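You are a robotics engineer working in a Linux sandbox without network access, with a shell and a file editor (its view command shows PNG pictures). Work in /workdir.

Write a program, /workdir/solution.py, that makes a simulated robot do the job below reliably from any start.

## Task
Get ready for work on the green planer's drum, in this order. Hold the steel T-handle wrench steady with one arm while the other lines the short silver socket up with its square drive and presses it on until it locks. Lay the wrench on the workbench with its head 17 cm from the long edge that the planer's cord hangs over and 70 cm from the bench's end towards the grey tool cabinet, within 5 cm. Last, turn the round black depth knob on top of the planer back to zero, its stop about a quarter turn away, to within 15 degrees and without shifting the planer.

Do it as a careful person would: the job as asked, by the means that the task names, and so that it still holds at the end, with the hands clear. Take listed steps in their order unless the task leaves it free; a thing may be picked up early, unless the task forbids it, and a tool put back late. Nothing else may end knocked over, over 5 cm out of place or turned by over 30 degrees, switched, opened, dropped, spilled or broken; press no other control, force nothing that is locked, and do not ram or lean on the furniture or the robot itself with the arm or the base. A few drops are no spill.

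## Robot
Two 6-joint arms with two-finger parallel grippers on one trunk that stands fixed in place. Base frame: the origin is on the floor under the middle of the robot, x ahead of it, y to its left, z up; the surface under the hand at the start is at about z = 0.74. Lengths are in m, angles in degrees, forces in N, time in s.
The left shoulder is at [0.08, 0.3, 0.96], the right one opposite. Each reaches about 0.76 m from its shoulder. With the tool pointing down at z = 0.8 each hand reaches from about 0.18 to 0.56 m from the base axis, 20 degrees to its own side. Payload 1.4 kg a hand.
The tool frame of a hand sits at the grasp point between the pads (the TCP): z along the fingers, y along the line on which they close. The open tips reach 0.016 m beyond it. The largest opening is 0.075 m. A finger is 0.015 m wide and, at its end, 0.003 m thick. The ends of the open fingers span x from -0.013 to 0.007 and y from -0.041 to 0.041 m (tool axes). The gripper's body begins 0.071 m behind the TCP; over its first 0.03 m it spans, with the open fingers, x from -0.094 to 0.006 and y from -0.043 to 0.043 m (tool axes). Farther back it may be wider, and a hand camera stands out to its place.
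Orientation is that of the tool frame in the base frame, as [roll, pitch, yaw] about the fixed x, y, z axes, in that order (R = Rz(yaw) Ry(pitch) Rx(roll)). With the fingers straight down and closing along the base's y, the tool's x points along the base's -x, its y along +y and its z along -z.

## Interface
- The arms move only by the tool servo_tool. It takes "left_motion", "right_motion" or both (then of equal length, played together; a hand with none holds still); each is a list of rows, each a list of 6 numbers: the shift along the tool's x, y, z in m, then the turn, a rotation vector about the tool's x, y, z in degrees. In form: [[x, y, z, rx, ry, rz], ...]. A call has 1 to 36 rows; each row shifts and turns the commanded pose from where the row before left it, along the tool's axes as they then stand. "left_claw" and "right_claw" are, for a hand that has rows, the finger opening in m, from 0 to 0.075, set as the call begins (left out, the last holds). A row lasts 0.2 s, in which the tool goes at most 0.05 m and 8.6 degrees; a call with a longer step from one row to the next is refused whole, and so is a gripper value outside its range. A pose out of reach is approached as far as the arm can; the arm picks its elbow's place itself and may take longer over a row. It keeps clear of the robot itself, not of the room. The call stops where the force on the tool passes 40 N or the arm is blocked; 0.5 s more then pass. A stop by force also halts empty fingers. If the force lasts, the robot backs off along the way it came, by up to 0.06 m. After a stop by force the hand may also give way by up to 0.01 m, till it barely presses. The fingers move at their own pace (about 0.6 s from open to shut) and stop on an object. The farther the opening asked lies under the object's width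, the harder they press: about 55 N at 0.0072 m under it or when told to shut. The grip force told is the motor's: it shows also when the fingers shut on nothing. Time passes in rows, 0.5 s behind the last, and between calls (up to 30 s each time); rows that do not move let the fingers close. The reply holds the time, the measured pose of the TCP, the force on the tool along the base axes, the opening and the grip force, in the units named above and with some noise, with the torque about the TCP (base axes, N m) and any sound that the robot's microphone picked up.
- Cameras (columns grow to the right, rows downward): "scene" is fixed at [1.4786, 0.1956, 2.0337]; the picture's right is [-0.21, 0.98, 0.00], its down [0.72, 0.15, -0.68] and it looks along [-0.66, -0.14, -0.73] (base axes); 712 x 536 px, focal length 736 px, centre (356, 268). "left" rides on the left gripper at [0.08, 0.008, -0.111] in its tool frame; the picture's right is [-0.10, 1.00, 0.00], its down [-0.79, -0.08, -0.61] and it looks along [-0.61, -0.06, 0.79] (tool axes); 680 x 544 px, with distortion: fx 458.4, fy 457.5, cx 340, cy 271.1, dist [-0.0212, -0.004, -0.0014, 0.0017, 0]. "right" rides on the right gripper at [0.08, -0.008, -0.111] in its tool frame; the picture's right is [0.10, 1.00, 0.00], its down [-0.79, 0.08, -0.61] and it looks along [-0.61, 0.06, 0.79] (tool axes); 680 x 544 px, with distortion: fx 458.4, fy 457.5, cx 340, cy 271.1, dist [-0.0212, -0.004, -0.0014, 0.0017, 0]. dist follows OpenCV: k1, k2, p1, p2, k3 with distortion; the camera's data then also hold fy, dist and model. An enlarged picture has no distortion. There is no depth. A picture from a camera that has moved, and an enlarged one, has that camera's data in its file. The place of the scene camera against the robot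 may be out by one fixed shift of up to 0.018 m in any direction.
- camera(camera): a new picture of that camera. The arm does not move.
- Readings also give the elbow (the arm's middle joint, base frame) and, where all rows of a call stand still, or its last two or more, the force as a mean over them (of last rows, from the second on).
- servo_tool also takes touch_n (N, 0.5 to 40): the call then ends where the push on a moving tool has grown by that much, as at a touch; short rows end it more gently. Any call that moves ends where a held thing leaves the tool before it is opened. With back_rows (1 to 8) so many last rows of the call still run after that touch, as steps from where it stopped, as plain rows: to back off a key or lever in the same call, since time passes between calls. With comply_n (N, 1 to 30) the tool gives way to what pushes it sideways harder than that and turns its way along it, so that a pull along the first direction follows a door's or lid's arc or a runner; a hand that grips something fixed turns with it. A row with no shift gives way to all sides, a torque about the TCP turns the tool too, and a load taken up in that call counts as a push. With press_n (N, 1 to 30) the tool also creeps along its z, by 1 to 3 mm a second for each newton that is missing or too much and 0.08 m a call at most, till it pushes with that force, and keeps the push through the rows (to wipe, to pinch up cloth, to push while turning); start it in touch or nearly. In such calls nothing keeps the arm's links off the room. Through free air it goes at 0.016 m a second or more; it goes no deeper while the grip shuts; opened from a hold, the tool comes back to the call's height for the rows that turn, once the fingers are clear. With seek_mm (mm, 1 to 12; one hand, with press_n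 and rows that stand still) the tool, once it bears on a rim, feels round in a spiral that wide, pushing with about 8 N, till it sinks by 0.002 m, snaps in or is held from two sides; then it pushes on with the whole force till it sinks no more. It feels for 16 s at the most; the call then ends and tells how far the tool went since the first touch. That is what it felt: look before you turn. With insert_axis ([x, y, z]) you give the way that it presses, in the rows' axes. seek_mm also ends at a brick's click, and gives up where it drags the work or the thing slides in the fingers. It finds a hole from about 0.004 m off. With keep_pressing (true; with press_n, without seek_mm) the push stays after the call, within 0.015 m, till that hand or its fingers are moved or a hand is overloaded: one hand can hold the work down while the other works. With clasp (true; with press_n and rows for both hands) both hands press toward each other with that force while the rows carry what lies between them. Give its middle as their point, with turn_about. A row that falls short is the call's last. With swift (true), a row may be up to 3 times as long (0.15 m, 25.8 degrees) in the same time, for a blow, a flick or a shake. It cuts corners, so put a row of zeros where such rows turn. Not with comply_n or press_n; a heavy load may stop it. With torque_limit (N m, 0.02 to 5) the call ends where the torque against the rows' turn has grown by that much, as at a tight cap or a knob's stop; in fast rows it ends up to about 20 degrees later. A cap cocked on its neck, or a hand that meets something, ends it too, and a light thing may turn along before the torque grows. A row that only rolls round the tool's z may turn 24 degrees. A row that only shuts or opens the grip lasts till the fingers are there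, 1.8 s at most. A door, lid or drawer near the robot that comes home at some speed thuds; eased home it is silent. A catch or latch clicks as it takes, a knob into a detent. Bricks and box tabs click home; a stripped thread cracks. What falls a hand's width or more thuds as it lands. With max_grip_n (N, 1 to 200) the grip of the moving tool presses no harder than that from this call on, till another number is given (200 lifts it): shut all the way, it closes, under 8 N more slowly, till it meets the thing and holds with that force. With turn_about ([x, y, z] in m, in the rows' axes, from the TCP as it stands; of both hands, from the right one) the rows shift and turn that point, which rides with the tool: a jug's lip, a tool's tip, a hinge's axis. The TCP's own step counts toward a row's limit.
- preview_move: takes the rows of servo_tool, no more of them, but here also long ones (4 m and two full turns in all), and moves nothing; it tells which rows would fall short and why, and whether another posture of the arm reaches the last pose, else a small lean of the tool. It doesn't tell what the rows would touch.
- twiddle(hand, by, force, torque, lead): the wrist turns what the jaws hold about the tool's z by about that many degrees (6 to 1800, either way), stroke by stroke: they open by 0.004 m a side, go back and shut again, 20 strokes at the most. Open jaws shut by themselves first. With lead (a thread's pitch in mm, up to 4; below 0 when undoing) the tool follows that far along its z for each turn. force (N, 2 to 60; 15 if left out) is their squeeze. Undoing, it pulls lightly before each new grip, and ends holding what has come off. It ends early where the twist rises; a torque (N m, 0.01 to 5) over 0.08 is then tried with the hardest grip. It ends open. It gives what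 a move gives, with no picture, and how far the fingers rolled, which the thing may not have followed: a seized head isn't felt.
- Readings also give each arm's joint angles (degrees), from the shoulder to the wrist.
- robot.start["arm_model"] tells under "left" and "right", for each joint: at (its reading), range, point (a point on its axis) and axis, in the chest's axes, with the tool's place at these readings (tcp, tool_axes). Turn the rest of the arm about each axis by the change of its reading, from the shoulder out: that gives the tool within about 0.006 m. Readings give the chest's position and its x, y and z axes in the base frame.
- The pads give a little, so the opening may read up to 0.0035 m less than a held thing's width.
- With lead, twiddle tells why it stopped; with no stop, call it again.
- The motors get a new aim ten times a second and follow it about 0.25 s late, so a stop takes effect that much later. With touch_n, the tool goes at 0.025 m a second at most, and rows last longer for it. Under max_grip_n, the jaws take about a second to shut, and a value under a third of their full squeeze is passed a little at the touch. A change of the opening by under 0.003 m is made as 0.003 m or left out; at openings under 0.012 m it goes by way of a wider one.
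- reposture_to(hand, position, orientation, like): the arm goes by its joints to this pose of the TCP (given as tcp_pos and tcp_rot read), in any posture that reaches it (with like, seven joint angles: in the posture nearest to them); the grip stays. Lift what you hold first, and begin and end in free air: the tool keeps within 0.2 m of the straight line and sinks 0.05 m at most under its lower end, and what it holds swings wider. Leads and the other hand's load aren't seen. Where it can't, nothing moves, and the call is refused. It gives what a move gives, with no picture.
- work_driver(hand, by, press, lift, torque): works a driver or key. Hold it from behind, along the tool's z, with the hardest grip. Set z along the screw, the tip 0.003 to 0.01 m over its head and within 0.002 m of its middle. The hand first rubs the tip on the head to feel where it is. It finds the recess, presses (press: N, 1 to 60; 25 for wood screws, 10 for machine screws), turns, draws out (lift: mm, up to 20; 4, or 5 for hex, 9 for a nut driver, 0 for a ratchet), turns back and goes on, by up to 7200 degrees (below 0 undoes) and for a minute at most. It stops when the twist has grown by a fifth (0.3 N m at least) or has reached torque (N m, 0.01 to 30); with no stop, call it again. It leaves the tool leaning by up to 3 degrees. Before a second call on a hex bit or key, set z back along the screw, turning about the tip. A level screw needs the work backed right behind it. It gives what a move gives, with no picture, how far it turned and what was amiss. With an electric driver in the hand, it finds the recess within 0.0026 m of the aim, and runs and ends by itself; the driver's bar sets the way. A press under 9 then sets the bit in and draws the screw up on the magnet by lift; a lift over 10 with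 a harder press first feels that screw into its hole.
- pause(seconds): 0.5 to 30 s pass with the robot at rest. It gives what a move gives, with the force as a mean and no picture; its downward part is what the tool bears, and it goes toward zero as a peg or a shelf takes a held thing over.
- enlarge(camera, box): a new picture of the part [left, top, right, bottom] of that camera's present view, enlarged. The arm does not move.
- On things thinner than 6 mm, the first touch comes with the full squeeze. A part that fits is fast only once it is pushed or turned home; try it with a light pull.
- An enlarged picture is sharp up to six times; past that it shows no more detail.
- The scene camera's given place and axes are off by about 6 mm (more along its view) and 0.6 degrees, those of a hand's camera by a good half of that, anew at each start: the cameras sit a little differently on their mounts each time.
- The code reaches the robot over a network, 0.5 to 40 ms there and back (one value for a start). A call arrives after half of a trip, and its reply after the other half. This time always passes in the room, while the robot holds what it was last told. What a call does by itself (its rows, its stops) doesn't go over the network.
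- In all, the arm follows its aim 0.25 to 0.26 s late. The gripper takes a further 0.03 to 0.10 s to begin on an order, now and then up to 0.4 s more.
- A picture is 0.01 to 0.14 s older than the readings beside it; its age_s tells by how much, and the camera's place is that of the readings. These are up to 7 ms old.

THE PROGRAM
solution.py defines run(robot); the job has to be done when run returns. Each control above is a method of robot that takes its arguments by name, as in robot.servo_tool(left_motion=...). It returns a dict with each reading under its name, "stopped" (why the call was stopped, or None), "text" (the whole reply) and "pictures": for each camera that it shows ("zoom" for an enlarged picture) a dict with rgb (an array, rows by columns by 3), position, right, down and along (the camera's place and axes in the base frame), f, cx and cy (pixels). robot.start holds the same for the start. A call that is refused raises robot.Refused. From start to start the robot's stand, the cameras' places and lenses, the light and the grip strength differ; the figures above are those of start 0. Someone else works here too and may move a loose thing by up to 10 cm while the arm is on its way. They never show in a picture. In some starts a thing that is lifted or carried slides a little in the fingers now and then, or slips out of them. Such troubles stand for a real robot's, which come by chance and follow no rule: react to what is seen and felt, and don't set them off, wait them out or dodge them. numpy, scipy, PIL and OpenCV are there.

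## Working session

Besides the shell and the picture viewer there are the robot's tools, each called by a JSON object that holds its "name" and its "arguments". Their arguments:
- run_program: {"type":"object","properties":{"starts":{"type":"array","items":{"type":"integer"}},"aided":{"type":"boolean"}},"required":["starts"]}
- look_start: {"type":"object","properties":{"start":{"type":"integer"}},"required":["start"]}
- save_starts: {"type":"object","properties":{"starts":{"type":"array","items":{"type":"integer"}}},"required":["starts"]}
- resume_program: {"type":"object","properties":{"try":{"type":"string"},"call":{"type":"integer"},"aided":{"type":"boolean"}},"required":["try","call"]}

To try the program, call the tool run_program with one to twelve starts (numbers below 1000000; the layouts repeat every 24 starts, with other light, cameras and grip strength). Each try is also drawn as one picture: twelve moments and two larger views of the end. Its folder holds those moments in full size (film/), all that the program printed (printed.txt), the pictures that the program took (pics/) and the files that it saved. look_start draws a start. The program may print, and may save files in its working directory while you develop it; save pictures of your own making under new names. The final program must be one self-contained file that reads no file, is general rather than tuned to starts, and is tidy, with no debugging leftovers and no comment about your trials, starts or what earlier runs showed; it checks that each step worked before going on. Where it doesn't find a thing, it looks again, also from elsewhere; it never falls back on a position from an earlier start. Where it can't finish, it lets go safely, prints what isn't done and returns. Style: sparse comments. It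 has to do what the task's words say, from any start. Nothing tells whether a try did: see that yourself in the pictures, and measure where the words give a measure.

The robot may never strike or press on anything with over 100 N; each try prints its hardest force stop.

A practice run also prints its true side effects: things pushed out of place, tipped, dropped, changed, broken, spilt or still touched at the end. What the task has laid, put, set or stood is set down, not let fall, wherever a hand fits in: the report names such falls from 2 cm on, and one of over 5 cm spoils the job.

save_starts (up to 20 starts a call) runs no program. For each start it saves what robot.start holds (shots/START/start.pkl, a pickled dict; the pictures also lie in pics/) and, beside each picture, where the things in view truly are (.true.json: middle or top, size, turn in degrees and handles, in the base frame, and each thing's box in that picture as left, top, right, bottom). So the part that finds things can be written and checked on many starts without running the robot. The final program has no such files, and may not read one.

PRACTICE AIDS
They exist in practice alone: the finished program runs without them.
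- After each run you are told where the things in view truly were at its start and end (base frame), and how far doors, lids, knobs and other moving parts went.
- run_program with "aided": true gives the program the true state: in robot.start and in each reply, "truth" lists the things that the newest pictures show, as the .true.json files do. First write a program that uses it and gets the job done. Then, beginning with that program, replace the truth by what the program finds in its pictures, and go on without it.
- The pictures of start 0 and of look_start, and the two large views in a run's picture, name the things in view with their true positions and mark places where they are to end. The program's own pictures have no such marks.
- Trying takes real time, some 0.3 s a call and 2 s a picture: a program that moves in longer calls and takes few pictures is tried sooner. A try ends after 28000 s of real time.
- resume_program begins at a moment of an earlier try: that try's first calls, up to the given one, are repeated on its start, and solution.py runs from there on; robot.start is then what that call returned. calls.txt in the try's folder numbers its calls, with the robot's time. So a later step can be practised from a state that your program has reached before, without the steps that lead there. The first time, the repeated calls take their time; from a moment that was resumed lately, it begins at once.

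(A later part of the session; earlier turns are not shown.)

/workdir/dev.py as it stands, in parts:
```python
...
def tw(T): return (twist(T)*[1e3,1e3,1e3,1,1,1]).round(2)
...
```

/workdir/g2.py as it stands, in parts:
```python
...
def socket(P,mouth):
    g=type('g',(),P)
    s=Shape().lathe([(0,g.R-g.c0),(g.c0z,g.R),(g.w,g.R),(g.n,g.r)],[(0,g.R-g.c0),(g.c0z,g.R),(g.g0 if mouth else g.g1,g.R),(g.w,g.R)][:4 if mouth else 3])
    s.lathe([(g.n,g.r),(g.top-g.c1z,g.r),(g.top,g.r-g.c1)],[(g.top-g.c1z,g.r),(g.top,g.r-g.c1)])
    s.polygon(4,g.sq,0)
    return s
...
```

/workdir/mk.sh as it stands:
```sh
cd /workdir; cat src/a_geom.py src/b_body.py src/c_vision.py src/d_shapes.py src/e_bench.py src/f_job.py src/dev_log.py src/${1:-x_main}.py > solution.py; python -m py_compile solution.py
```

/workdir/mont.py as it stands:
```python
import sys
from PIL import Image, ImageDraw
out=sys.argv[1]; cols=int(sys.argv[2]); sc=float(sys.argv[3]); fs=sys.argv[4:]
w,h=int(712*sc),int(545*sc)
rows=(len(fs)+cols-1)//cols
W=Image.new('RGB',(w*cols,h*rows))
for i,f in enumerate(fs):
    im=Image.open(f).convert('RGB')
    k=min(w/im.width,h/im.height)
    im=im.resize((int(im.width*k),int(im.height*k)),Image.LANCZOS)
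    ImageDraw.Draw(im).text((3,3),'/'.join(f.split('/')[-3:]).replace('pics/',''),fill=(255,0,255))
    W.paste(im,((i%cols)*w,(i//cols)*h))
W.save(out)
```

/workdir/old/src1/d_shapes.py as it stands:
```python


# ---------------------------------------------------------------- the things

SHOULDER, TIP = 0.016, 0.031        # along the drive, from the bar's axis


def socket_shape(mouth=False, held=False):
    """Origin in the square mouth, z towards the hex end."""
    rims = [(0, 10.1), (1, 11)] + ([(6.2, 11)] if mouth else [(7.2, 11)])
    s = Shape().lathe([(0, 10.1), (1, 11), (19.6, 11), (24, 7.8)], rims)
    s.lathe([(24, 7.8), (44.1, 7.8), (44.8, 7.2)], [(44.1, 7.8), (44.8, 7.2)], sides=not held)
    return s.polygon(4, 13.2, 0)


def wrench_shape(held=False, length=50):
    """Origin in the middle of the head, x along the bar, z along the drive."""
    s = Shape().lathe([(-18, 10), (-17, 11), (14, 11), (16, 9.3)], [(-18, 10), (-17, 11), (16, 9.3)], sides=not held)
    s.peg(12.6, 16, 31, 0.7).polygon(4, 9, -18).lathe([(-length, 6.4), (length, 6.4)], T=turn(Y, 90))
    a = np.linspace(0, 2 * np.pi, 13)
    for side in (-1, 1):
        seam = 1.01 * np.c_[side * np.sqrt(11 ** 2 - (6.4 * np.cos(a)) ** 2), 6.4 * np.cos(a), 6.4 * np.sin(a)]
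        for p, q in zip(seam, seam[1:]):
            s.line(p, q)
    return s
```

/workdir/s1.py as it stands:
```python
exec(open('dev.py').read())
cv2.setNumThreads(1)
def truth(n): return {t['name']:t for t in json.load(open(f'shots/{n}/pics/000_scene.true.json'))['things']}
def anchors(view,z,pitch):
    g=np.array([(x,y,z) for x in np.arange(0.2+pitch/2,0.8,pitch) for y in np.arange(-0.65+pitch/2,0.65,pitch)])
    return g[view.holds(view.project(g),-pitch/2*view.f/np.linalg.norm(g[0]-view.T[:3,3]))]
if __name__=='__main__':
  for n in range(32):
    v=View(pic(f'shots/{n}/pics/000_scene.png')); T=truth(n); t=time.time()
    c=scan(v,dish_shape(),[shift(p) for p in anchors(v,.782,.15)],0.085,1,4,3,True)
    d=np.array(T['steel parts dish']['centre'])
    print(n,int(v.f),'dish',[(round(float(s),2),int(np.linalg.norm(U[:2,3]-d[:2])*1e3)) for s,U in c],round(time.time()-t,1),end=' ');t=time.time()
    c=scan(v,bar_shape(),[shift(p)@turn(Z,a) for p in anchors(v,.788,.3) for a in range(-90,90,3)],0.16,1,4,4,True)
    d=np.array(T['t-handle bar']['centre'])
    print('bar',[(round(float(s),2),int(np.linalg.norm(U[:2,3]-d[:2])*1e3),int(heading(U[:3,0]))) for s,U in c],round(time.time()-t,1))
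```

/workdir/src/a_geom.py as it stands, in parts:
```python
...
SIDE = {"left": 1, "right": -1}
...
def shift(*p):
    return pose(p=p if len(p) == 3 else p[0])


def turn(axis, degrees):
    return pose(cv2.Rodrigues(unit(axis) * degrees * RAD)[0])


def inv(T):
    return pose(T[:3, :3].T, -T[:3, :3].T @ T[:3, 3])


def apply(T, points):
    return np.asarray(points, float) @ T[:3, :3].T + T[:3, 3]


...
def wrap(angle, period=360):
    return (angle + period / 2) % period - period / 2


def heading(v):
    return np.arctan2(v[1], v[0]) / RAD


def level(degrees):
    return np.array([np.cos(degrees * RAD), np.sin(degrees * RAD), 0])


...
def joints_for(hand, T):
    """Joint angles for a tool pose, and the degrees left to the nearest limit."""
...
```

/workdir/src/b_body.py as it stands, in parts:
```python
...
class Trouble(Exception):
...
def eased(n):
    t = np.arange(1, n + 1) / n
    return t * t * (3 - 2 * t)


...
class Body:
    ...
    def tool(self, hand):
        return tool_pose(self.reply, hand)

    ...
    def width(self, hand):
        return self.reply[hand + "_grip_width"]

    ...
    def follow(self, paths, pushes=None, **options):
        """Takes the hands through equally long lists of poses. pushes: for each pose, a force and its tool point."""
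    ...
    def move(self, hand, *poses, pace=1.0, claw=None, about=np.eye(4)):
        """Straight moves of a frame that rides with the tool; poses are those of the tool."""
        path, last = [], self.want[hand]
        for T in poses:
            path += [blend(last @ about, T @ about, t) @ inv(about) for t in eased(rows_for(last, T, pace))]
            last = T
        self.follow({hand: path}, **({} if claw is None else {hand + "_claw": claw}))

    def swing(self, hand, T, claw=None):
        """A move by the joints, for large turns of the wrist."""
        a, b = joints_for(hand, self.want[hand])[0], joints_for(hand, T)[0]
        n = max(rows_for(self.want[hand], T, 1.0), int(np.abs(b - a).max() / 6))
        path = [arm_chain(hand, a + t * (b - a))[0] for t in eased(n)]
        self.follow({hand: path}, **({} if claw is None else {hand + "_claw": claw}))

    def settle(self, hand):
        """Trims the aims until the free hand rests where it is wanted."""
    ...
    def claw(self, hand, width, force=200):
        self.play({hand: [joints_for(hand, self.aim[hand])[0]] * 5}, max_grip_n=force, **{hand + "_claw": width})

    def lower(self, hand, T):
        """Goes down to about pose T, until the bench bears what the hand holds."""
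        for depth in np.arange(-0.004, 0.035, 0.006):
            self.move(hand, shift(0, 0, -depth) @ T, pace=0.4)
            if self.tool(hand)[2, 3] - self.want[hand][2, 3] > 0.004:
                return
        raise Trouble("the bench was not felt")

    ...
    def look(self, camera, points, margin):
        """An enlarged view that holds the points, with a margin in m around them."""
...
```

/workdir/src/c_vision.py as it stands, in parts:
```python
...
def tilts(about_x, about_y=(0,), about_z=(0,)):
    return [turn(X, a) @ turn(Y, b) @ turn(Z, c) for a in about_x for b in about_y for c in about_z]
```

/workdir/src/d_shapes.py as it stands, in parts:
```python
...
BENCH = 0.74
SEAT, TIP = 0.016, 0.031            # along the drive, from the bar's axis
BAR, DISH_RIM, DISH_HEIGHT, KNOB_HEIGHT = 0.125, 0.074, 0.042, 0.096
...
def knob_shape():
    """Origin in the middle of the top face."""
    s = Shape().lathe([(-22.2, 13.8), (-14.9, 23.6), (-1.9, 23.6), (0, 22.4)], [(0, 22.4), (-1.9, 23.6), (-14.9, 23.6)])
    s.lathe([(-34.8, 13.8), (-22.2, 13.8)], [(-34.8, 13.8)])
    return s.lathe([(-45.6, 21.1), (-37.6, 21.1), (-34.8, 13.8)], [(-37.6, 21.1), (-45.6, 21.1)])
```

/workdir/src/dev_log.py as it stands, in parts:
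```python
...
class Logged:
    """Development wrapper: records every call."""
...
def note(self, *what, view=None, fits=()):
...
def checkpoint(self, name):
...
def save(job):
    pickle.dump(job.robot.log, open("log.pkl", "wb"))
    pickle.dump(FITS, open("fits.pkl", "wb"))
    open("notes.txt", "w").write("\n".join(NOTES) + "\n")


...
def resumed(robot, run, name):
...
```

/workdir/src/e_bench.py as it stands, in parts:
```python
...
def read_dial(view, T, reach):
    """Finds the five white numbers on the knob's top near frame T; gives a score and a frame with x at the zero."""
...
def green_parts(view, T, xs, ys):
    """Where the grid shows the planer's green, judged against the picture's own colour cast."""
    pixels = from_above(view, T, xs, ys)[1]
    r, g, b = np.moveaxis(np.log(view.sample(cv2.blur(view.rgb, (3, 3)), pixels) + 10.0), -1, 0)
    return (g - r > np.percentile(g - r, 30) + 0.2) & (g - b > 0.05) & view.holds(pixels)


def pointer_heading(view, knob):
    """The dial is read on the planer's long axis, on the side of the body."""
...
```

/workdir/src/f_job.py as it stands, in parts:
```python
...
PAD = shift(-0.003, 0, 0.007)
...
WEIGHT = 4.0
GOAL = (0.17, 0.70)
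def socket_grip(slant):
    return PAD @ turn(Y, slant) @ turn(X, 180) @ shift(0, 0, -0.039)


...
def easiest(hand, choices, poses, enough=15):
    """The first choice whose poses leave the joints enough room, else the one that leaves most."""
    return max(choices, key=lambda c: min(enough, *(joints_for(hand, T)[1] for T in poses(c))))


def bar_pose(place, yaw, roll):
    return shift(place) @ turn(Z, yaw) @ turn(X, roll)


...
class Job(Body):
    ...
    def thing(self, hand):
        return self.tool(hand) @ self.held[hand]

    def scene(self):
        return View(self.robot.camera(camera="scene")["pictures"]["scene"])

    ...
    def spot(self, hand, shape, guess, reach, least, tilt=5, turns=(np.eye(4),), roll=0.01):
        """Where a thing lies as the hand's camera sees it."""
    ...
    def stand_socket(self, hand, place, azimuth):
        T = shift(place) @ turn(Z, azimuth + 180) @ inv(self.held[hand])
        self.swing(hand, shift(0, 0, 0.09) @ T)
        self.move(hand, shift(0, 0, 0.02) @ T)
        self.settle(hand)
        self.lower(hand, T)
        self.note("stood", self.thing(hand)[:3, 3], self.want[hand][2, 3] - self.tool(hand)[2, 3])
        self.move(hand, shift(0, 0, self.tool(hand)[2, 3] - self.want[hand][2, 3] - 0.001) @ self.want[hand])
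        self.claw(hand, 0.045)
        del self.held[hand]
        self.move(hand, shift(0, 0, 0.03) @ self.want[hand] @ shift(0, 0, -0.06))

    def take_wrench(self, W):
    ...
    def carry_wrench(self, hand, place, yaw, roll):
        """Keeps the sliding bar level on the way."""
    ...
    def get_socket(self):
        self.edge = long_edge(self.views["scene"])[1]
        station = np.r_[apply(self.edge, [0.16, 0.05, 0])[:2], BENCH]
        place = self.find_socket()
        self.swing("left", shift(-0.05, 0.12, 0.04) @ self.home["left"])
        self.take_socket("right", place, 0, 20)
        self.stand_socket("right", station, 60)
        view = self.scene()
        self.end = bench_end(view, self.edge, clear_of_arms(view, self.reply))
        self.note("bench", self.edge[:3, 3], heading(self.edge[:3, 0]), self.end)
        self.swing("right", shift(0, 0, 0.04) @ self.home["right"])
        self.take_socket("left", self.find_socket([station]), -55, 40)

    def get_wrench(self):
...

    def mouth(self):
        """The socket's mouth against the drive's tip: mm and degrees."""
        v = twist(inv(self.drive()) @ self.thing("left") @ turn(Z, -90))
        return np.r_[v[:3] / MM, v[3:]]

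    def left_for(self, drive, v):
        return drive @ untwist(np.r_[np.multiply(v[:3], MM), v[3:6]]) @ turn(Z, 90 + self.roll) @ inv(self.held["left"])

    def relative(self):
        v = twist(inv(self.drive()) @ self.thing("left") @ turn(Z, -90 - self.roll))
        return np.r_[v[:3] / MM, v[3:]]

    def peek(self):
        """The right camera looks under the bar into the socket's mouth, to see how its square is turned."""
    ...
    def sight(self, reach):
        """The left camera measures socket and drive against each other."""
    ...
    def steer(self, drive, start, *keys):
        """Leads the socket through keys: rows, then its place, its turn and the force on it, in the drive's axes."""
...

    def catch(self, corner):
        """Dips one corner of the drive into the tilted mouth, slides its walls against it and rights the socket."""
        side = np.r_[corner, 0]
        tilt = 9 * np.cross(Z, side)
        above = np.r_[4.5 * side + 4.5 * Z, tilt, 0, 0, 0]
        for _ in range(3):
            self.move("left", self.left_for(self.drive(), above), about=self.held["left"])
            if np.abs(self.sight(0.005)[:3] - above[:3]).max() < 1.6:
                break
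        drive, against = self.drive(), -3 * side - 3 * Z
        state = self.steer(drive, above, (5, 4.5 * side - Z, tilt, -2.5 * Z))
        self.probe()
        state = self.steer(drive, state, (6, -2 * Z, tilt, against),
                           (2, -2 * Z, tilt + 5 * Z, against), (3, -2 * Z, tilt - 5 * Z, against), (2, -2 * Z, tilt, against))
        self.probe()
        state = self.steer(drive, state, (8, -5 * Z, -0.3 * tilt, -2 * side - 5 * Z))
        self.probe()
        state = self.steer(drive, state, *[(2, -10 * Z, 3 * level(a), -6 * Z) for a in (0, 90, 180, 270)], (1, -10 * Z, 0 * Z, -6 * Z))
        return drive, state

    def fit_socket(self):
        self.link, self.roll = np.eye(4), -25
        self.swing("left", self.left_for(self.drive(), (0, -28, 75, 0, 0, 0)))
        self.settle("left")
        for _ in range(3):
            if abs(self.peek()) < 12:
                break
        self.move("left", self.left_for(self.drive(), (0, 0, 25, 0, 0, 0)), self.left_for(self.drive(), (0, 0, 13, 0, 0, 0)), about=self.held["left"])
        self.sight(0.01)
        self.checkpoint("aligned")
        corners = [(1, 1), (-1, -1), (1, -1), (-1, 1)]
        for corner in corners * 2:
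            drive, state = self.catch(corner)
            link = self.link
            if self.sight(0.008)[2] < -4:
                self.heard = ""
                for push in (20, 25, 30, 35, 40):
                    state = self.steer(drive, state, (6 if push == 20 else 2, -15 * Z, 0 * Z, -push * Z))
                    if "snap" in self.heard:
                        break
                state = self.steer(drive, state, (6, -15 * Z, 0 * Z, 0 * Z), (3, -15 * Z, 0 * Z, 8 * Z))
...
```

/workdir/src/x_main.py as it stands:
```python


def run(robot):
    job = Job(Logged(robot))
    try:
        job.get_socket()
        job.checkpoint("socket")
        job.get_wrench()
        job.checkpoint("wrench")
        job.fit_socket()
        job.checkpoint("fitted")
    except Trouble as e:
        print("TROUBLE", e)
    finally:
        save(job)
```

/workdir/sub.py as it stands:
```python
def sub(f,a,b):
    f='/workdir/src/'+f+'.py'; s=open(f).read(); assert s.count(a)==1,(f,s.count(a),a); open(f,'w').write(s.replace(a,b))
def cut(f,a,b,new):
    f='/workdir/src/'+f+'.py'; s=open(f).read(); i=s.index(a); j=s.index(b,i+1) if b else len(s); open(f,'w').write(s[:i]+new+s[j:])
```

View /workdir/start0/pics/000_scene.png

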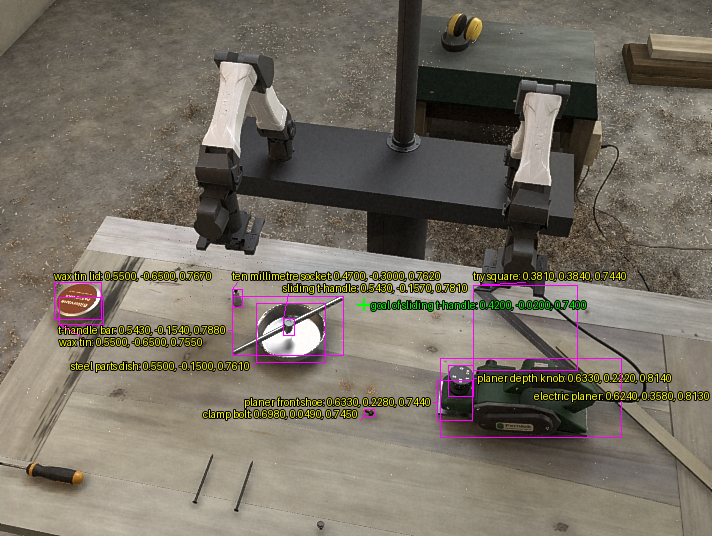

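```bash
cd /workdir; sed -n 1,40p s2.py | cut -c1-240; python - <<'EOF'
exec(open('/workdir/sub.py').read())
cut('f_job','    def catch(',None,'''    def catch(self, corner):
        """Dips one corner of the drive into the tilted mouth, slides its walls against it and rights the socket."""
        side = np.r_[corner, 0]
        tilt = 9 * np.cross(Z, side)
        above = np.r_[4.5 * side + 5 * Z, tilt, 0, 0, 0]
        for _ in range(3):
            self.move("left", self.left_for(self.drive(), above), about=self.held["left"])
            if np.abs(self.sight(0.008)[:3] - above[:3]).max() < 2:
                break
        drive, against = self.drive(), -3 * side - 3 * Z
        state = self.steer(drive, above, (6, 4.5 * side - Z, tilt, -2.5 * Z), (7, -2 * Z, tilt, against),
                           (2, -2 * Z, tilt + 5 * Z, against), (3, -2 * Z, tilt - 5 * Z, against), (2, -2 * Z, tilt, against))
        state = self.steer(drive, state, (8, -5 * Z, -0.3 * tilt, -2 * side - 5 * Z),
                           *[(2, -10 * Z, 3 * level(a), -6 * Z) for a in (0, 90, 180, 270)], (1, -10 * Z, 0 * Z, -6 * Z))
        return drive, state

    def press(self, drive, state):
        """Presses the socket home and tries it with a light pull; tells whether it held."""
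        self.heard = ""
        for push in (20, 26, 32, 38):
            state = self.steer(drive, state, (6 if push == 20 else 3, -15 * Z, 0 * Z, -push * Z))
            if "snap" in self.heard:
                break
        state = self.steer(drive, state, (6, -15 * Z, 0 * Z, 0 * Z), (4, -15 * Z, 0 * Z, 7 * Z))
        locked = self.relative()[2] < 3
        return locked, self.steer(drive, state, (4, (-15 if locked else 15) * Z, 0 * Z, 0 * Z))

    def fit_socket(self):
        self.link, self.roll = np.eye(4), -25
        self.swing("left", self.left_for(self.drive(), (0, -28, 75, 0, 0, 0)))
        self.settle("left")
        for _ in range(3):
            if abs(self.peek()) < 12:
                break
        self.move("left", self.left_for(self.drive(), (0, 0, 25, 0, 0, 0)), self.left_for(self.drive(), (0, 0, 13, 0, 0, 0)), about=self.held["left"])
        self.sight(0.01)
        self.checkpoint("aligned")
        corners = sorted([(1, -1), (-1, -1), (1, 1), (-1, 1)], key=lambda c: -min(10, joints_for(
            "left", self.left_for(self.drive(), (0, 0, 0, -9 * c[1], 9 * c[0], 0)))[1]))
        for corner in corners * 2:
            drive, state = self.catch(corner)
            place = self.relative()
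            self.note("caught", corner, place)
            if place[2] < -8 and np.hypot(*place[:2]) < 11:
                locked, state = self.press(drive, state)
                if locked:
                    return
            self.steer(drive, state, (4, state[:3], 0 * Z, 0 * Z), (8, 15 * Z, 0 * Z, 0 * Z))
            self.sight(0.012)
        raise Trouble("the socket did not go on")

    def goal(self):
        return apply(self.edge, [GOAL[0], self.end + GOAL[1], 0])

    def hand_over(self):
        """The left hand takes the wrench's weight by the socket, and the right lets go."""
        self.held["left"] = self.held["left"] @ turn(Z, -90 - self.roll) @ shift(0, 0, -SEAT)
        self.load = {"left": (WEIGHT, self.held["left"][:3, 3]), "right": (0, np.zeros(3))}
        self.follow({h: [self.want[h]] * 3 for h in SIDE})
        self.claw("right", 0.06)
        del self.held["right"]
        self.move("right", self.want["right"] @ shift(0, 0, -0.07))
        self.trim["right"] = np.zeros(6)
        self.swing("right", shift(0, 0, 0.06) @ self.home["right"])

    def lay_wrench(self):
        self.hand_over()
        place = np.r_[(self.goal() + self.offsets[1])[:2], BENCH + 0.016] - 0.007 * Y
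        yaw, roll = easiest("left", [(y, r) for r in (70, 66) for y in (177, 170, 163)],
                            lambda c: [bar_pose(place + z * Z, *c) @ inv(self.held["left"]) for z in (-0.01, 0.06)])
        self.carry_wrench("left", place + 0.055 * Z, yaw, roll)
        self.settle("left")
        self.note("over goal", place, yaw, roll, self.trim["left"])
        self.lower("left", bar_pose(place + 0.015 * Z, yaw, roll) @ inv(self.held["left"]))
        self.release("left", 0.04)

    def release(self, hand, width):
        self.note("down", self.thing(hand)[:3, 3], self.want[hand][2, 3] - self.tool(hand)[2, 3])
        self.load[hand] = (0, np.zeros(3))
        self.move(hand, shift(0, 0, self.tool(hand)[2, 3] - self.want[hand][2, 3] - 0.001) @ self.want[hand])
        self.claw(hand, width)
        del self.held[hand]
        self.move(hand, shift(0, 0, 0.03) @ self.want[hand] @ shift(0, 0, -0.06))
        self.trim[hand] = np.zeros(6)

    def find_dial(self):
        """The knob's top in the scene, with x at the heading where the zero belongs."""
        xs, ys = np.arange(0.2, 0.9, 0.005), np.arange(-0.7, 0.7, 0.005)
        green = cv2.GaussianBlur(green_parts(self.scene(), shift(0, 0, BENCH + 0.07), xs, ys).astype(np.float32), (0, 0), 14)
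        i, j = np.unravel_index(green.argmax(), green.shape)
        planer = np.array([xs[i], ys[j], BENCH + KNOB_HEIGHT])
        view = self.look("scene", [planer], 0.2)
        score, dial = read_dial(view, shift(planer), 0.24)
        self.note("find dial", score, dial[:3, 3], heading(dial[:3, 0]), view=view, fits=[(knob_shape(), dial)])
        if score < 1.7:
            raise Trouble("the depth knob was not found")
        return shift(dial[:3, 3]) @ turn(Z, pointer_heading(view, dial[:3, 3]))

    def depth_setting(self, knob):
        """Degrees that the knob stands from zero."""
        view = self.look("scene", [knob[:3, 3]], 0.05)
        score, dial = read_dial(view, knob, 0.015)
        angle = wrap(heading((inv(knob) @ dial)[:3, 0]) - 120) + 120
        self.note("dial", score, angle, heading(knob[:3, 0]), view=view, fits=[(knob_shape(), dial)])
        if score < 1.7:
            raise Trouble("the dial could not be read")
        return angle

    def turn_knob(self, place, angle):
        """Turns the knob clockwise in strokes, with a grip light enough to slip at its stop."""
        def tool_for(azimuth, slant):
            return shift(place) @ turn(Z, azimuth) @ turn(Y, 180 - slant) @ inv(PAD) @ shift(0, 0, 0) 

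        strokes = int(angle / 52) + 1
        arc = angle / strokes
        first, slant = easiest("left", [(a, s) for s in (25, 32, 40) for a in (20, 10, 30, 0)],
                               lambda c: [shift(0, 0, z) @ tool_for(c[0] - a, c[1]) for a in (0, arc) for z in (-0.01, 0.06)])
        self.note("knob grip", first, slant, arc)
        self.swing("left", shift(0, 0, 0.07) @ tool_for(first, slant), claw=0.064)
        for stroke in range(strokes):
            for reach, height in ((0.05, 0.022), (0.012, -0.006))[stroke > 0:]:
                place = self.spot("left", knob_shape(), shift(place), reach, 0.3, 3, tilts((-3, 3), (-3, 3)))[:3, 3]
                self.move("left", shift(0, 0, height) @ tool_for(first, slant))
                self.settle("left")
            self.claw("left", 0, 12)
            self.note("knob width", self.width("left"), tw(inv(self.want["left"]) @ self.tool("left")))
            if not 0.042 < self.width("left") < 0.051:
                raise Trouble("the knob was missed")
            self.follow({"left": [shift(0, 0, -0.006) @ tool_for(first - t * arc, slant) for t in eased(int(5 + arc / 3))]})
            self.note("turned", tw(inv(self.want["left"]) @ self.tool("left")), self.reply["left_force"], self.reply["left_ft_torque"], self.heard)
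            self.claw("left", 0.064)
            self.move("left", shift(0, 0, 0.028) @ self.want["left"])
            if stroke + 1 < strokes:
                self.follow({"left": [shift(0, 0, 0.022) @ tool_for(first - (1 - t) * arc, slant) for t in eased(int(5 + arc / 5))]})
        self.move("left", shift(0, 0, 0.06) @ self.want["left"])
        self.park("left")

    def park(self, hand):
        self.trim[hand] = np.zeros(6)
        self.swing(hand, shift(-0.03, 0, 0.06) @ self.home[hand])

    def zero_knob(self):
        knob = self.find_dial()
        for _ in range(4):
            angle = self.depth_setting(knob)
            if angle < 7:
                return
            self.turn_knob(knob[:3, 3] + self.offsets[1] * [1, 1, 0], angle + 2)
        raise Trouble("the knob did not come to zero")
''')
sub('f_job','''        self.note("stood", self.thing(hand)[:3, 3], self.want[hand][2, 3] - self.tool(hand)[2, 3])
        self.move(hand, shift(0, 0, self.tool(hand)[2, 3] - self.want[hand][2, 3] - 0.001) @ self.want[hand])
        self.claw(hand, 0.045)
        del self.held[hand]
        self.move(hand, shift(0, 0, 0.03) @ self.want[hand] @ shift(0, 0, -0.06))
''','''        self.release(hand, 0.045)
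''')
cut('f_job','    def mouth(','    def left_for','')
sub('b_body','np.arange(-0.004, 0.035, 0.006)','np.arange(-0.004, 0.05, 0.006)')
sub('x_main','''        job.checkpoint("fitted")
''','''        job.checkpoint("fitted")
        job.lay_wrench()
        job.park("left")
        job.checkpoint("laid")
        job.zero_knob()
''')
EOF
cat > /tmp/t.py <<'EOF'
exec(open('/workdir/dev.py').read()); exec(open('/workdir/src/f_job.py').read())
for place in [(0.633,0.222,.836),(0.633,0.272,.836),(0.583,0.272,.836)]:
  for s in (20,25,32,40):
    print(place,s,[round(joints_for('left',shift(place)@shift(0,0,-.006)@turn(Z,a)@turn(Y,180-s)@inv(PAD))[1]) for a in range(-50,60,10)], (shift(place)@turn(Y,180-s))[:3,2])
for place in [(0.42,-0.02,.756),(0.42,0.03,.756),(0.37,0.03,.756)]:
  for r in (70,66):
    H=socket_grip(40)@turn(Z,-90+25)@shift(0,0,-SEAT)
    T=bar_pose(place,177,r)@inv(H)
    print(place,r,[round(joints_for('left',bar_pose(place,y,r)@inv(H))[1]) for y in range(150,200,7)],T[:3,2],T[:3,1],apply(T,[(-.094,.043,-.071),(-.094,-.043,-.071),(0,.02,.016),(0,-.02,.016)])[:,2])
EOF
python /tmp/t.py
```

```text
exec(open('s1.py').read().split("if __name__")[0])
ims=[]
for n in (5,8,14,32,47,44):
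    v=View(pic(f'shots/{n}/pics/000_scene.png'))
    xs,ys=np.arange(0.05,0.6,.002),np.arange(-1.0,0.9,.002)
    g=np.stack(np.broadcast_arrays(xs[:,None],ys[None],BENCH),-1); px=v.project(g)
    im=v.sample(v.rgb,px)*v.holds(px)[...,None]; im=im.astype(np.uint8)
    s,E,sc=long_edge(v)
    for t in np.arange(-1,1,.02):
        p=apply(E,[0,t,0]); cv2.circle(im,(int((p[1]+1)/.002),int((p[0]-.05)/.002)),1,(255,0,0),-1)
    cv2.putText(im,str(n),(4,30),0,1,(255,0,255),2); ims.append(im)
sheet(ims,2,width=2000)
(0.633, 0.222, 0.836) 20 [-28, -23, -19, -16, -15, -16, -18, -21, -25, -31, -37] [ 0.34  0.   -0.94]
(0.633, 0.222, 0.836) 25 [-12, 4, 13, 18, 19, 19, 16, 9, -8, -16, -26] [ 0.42  0.   -0.91]
(0.633, 0.222, 0.836) 32 [23, 31, 37, 40, 41, 40, 38, 34, 27, 16, -11] [ 0.53  0.   -0.85]
(0.633, 0.222, 0.836) 40 [40, 48, 53, 56, 57, 57, 54, 50, 44, 34, 18] [ 0.64  0.   -0.77]
(0.633, 0.272, 0.836) 20 [-26, -20, -16, -13, -11, -11, -12, -15, -18, -23, -29] [ 0.34  0.   -0.94]
(0.633, 0.272, 0.836) 25 [-12, 6, 16, 21, 23, 23, 22, 18, 11, -8, -17] [ 0.42  0.   -0.91]
(0.633, 0.272, 0.836) 32 [21, 31, 37, 41, 43, 43, 42, 39, 34, 26, 12] [ 0.53  0.   -0.85]
(0.633, 0.272, 0.836) 40 [37, 46, 53, 57, 59, 59, 58, 55, 49, 42, 30] [ 0.64  0.   -0.77]
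(0.583, 0.272, 0.836) 20 [31, 35, 38, 40, 41, 41, 41, 39, 36, 33, 28] [ 0.34  0.   -0.94]
(0.583, 0.272, 0.836) 25 [39, 44, 48, 51, 52, 52, 51, 49, 46, 41, 35] [ 0.42  0.   -0.91]
(0.583, 0.272, 0.836) 32 [48, 55, 60, 63, 65, 65, 64, 62, 57, 51, 43] [ 0.53  0.   -0.85]
(0.583, 0.272, 0.836) 40 [57, 62, 68, 75, 77, 77, 76, 71, 64, 59, 53] [ 0.64  0.   -0.77]
(0.42, -0.02, 0.756) 70 [50, 41, 33, 24, 16, 8, -1, -9] [ 0.24 -0.53 -0.81] [-0.9   0.19 -0.4 ] [0.78 0.82 0.76 0.78]
(0.42, -0.02, 0.756) 66 [49, 41, 33, 25, 16, 8, 0, -9] [ 0.25 -0.48 -0.84] [-0.9   0.22 -0.39] [0.79 0.83 0.76 0.78]
(0.42, 0.03, 0.756) 70 [53, 49, 40, 32, 23, 15, 6, -3] [ 0.24 -0.53 -0.81] [-0.9   0.19 -0.4 ] [0.78 0.82 0.76 0.78]
(0.42, 0.03, 0.756) 66 [56, 48, 40, 32, 24, 15, 7, -2] [ 0.25 -0.48 -0.84] [-0.9   0.22 -0.39] [0.79 0.83 0.76 0.78]
(0.37, 0.03, 0.756) 70 [53, 47, 38, 30, 21, 12, 3, -6] [ 0.24 -0.53 -0.81] [-0.9   0.19 -0.4 ] [0.78 0.82 0.76 0.78]
(0.37, 0.03, 0.756) 66 [54, 46, 38, 29, 21, 12, 3, -6] [ 0.25 -0.48 -0.84] [-0.9   0.22 -0.39] [0.79 0.83 0.76 0.78]
```

```bash
cd /workdir; python - <<'EOF'
exec(open('/workdir/sub.py').read())
sub('f_job','for a in (20, 10, 30, 0)]','for a in (25, 15, 35)]')
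sub('f_job',' @ inv(PAD) @ shift(0, 0, 0) \n',' @ inv(PAD)\n')
sub('f_job','''        self.checkpoint("aligned")
''','''        self.checkpoint("aligned")
        self.join()

    def join(self):
''')
EOF
cat > src/x_exp3.py <<'EOF'


def run(robot):
    job = self = resumed(robot, "019_start5", "aligned")
    try:
        self.sight(0.01)
        self.join()
        job.checkpoint("fitted")
        job.lay_wrench()
        job.park("left")
        job.checkpoint("laid")
        job.zero_knob()
    except Trouble as e:
        print("TROUBLE", e)
    finally:
        save(job)
EOF
sh mk.sh x_exp3; cat > nt.sh <<'EOF'
cat /workdir/runs/$1/notes.txt | sed -e 's/ S \[.*//' -e 's/ read .* seen/ seen/' -e 's/  */ /g' -e 's/\[ /[/g' | tail -n +${2:-1} | cut -c1-170
EOF
```

```text
(no output)
```

{"name": "resume_program", "arguments": {"try": "019_start5", "call": 49, "aided": true}}

```text
start 5: the program ran to its end; ended at 194 s after 44 calls; force stops 0; side effects: none; picture: runs/022_start5/film.png
truly, at the start (base frame, m): sliding t-handle middle [0.493, -0.107, 0.781], turned -45.0 degrees; workbench middle top [0.5, 0.08, 0.74], turned -90.0 degrees; planer depth knob middle [0.583, 0.272, 0.814], turned to 90.0 degrees (shut 0.0, open 240.0); ten millimetre socket middle [0.42, -0.25, 0.762], turned -90.0 degrees; try square middle [0.331, 0.434, 0.744], turned 48.0 degrees; planer front shoe middle [0.583, 0.278, 0.744], slid to 0.0007 (shut 0.0, open 0.002); electric planer middle [0.575, 0.408, 0.813], turned -89.0 degrees; t-handle bar middle [0.493, -0.104, 0.788], slid to -0.0 (shut 0.115, open -0.111); steel parts dish middle [0.5, -0.1, 0.761], turned -90.0 degrees; wax tin lid middle [0.5, -0.6, 0.767], turned -90.0 degrees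; wax tin middle [0.5, -0.6, 0.755], turned -90.0 degrees; clamp bolt middle [0.648, 0.099, 0.745], turned -64.0 degrees
truly, at the end (base frame, m): sliding t-handle middle [0.379, 0.042, 0.751], turned -1.0 degrees; workbench middle top [0.5, 0.08, 0.74], turned -90.0 degrees; planer depth knob middle [0.584, 0.271, 0.814], turned to 0.0 degrees (shut 0.0, open 240.0); try square middle [0.332, 0.435, 0.744], turned 48.0 degrees; electric planer middle [0.575, 0.408, 0.813], turned -89.0 degrees; steel parts dish middle [0.5, -0.1, 0.761], turned -90.0 degrees; planer front shoe middle [0.584, 0.277, 0.744], slid to 0.0 (shut 0.0, open 0.002); ten millimetre socket middle [0.379, 0.072, 0.751], turned -1.0 degrees; t-handle bar middle [0.377, 0.035, 0.751], slid to 0.0 (shut 0.115, open -0.111); wax tin lid middle [0.5, -0.6, 0.767], turned -90.0 degrees; wax tin middle [0.5, -0.6, 0.755], turned -90.0 degrees; clamp bolt middle [0.648, 0.099, 0.745], turned -64.0 degrees
truly, parts that move: planer depth knob turns from 0 (shut) to 240 (open) degrees: 90 at the start, -0 to 90 on the way, 0 at the end; planer front shoe slides from 0 (shut) to 2 (open) mm: 0.7 at the start, 0 to 0.7 on the way, 0 at the end; t-handle bar slides from 115 (shut) to -111 (open) mm: -0 at the start, -0 to -0 on the way, 0 at the end; planer drum turns from 0 (shut) to 360 (open) degrees: 2.6 at the start, 2.6 to 2.6 on the way, 2.6 at the end
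```

```bash
cd /workdir; sh nt.sh 022_start5
```

```text
 50 97.4 sight 0.60 0.53 seen [-2.7 -1.5 15.7 2.4 -1.3 -0.1]
 52 100.4 sight 0.62 0.42 seen [1.8 -8.3 5.7 9.9 8.1 -0.3]
 54 102.9 sight 0.62 0.52 seen [6.3 -3.1 4.3 8.3 9.1 0.4]
 55 108.5 steer [-4.5 0.9 -6.6 8.6 8.5 0.5] [-5.0, 0.6, -2.8] [3.6, -1.8, -2.7] 
 56 112.9 steer [-3.6 -2.9 -17.2 0.7 -1.1 -0.6] [5.0, 4.3, -0.3] [-1.0, -5.1, -3.5] 
 56 112.9 caught (1 -1) [-3.552 -2.947 -17.197 0.699 -1.107 -0.594]
 57 115.0 steer [-5.4 -2.6 -25.1 0.6 -1.1 -0.7] [2.4, 16.8, -1.3] [-2.3, -17.9, -4.5] snap
 58 117.9 steer [-1.5 -2.5 -9.8 0.3 0.8 -0.6] [-0.2, -6.2, -2.6] [0.0, 6.9, -1.3] snap
 59 119.7 steer [-2.1 -2.8 -15.6 0.6 0. -0.7] [1.2, 0.4, -0.5] [-2.3, -0.3, -2.0] snap
 59 119.7 CHECKPOINT fitted
 63 131.6 carry margin 20.37
 64 135.1 over goal [0.374 0.021 0.756] 177 70 [0.066 -0.234 -0.455 0.431 0.624 0.223]
 67 141.1 down [0.38 0.02 0.768] -0.005053
 71 151.4 CHECKPOINT laid
 73 151.4 find dial 2.32 [0.59 0.29 0.836] 180.00
 74 151.4 dial 2.35 90.00 90.50
 74 151.4 knob grip 25 25 46.00
 76 155.0 spot left 0.50 [10.5 10.5 4.2 1.2 -3.5 -0. ]
 78 157.5 spot left 0.48 [-3.8 1.6 -0.8 0.8 -2.3 -0. ]
 80 162.4 knob width 0.0483 [0.3 3.4 -0.3 -0.7 0.2 0. ]
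 81 167.3 turned [1.1 5.2 -1.4 -2.1 0.6 0.2] [-1.9, -1.2, 0.9] [0.34, -0.24, 0.13] snapclick
 85 174.7 spot left 0.50 [0.2 -2.4 0.2 0.8 -2.4 0. ]
 87 179.7 knob width 0.0498 [0.8 3.7 0.4 -0.9 0. -0. ]
 88 184.6 turned [2.2 5.9 -0.9 -2.4 0.8 -0.8] [-2.2, 0.0, 0.5] [0.31, 0.0, 0.17] snapclickclick
 93 193.9 dial 2.30 0 90.50
```

View /workdir/runs/022_start5/film.png

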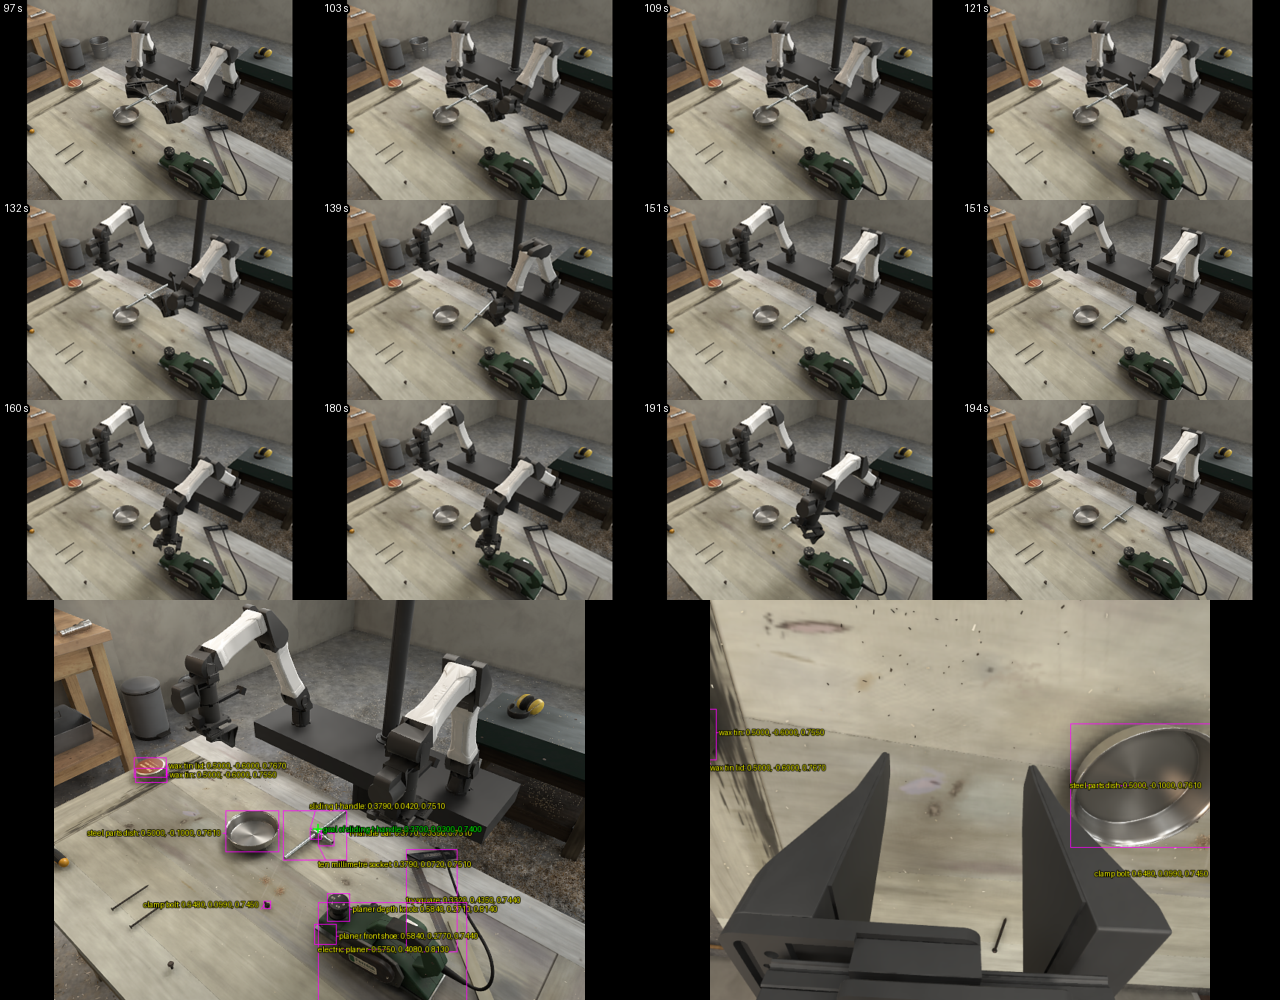

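```bash
cd /workdir; python mont.py view/a.png 3 0.7 runs/022_start5/fit_07*.jpg runs/022_start5/fit_08*.jpg runs/022_start5/fit_09*.jpg; cat runs/022_start5/printed.txt | head
```

```text
(no output)
```

View /workdir/view/a.png

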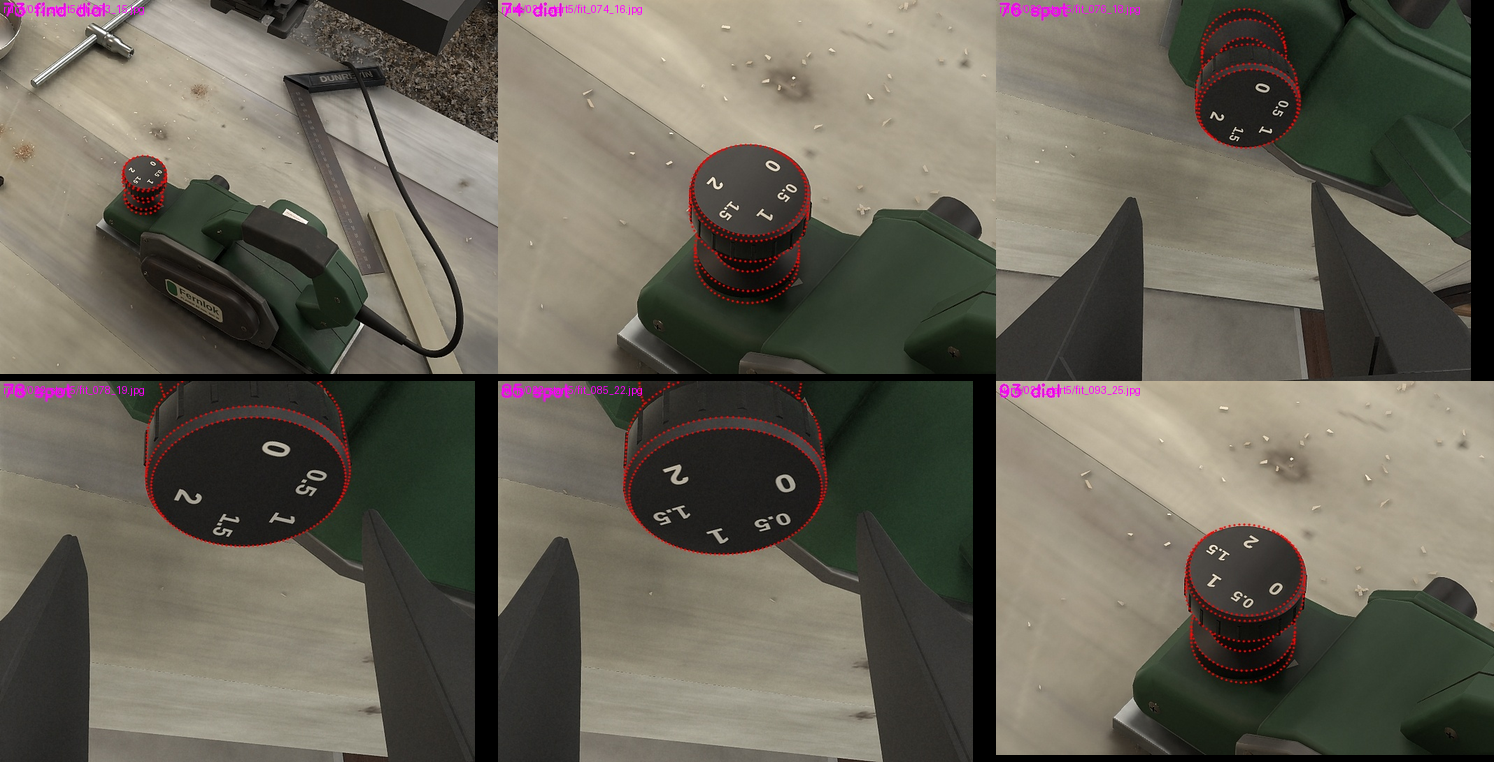

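```bash
cd /workdir; python - <<'EOF'
exec(open('/workdir/sub.py').read())
sub('f_job','''        self.note("bench", self.edge[:3, 3], heading(self.edge[:3, 0]), self.end)
''','''        self.note("bench", self.edge[:3, 3], heading(self.edge[:3, 0]), self.end)
        if self.end is None:
            self.end = -0.68
''')
open('/workdir/src/x_main.py','w').write('''

def run(robot):
    job = Job(Logged(robot))
    try:
        for name, step in (("socket", job.get_socket), ("wrench", job.get_wrench), ("fitted", job.fit_socket), ("laid", job.lay_wrench), ("parked", lambda: job.park("left")), ("knob", job.zero_knob)):
            step()
            job.checkpoint(name)
    except Trouble as e:
        print("TROUBLE", name, e)
        job.note("TROUBLE", e)
        job.checkpoint("trouble")
        robot.pause(seconds=1)
        job.scene()
    finally:
        save(job)
''')
EOF
sh mk.sh
```

```text
(no output)
```

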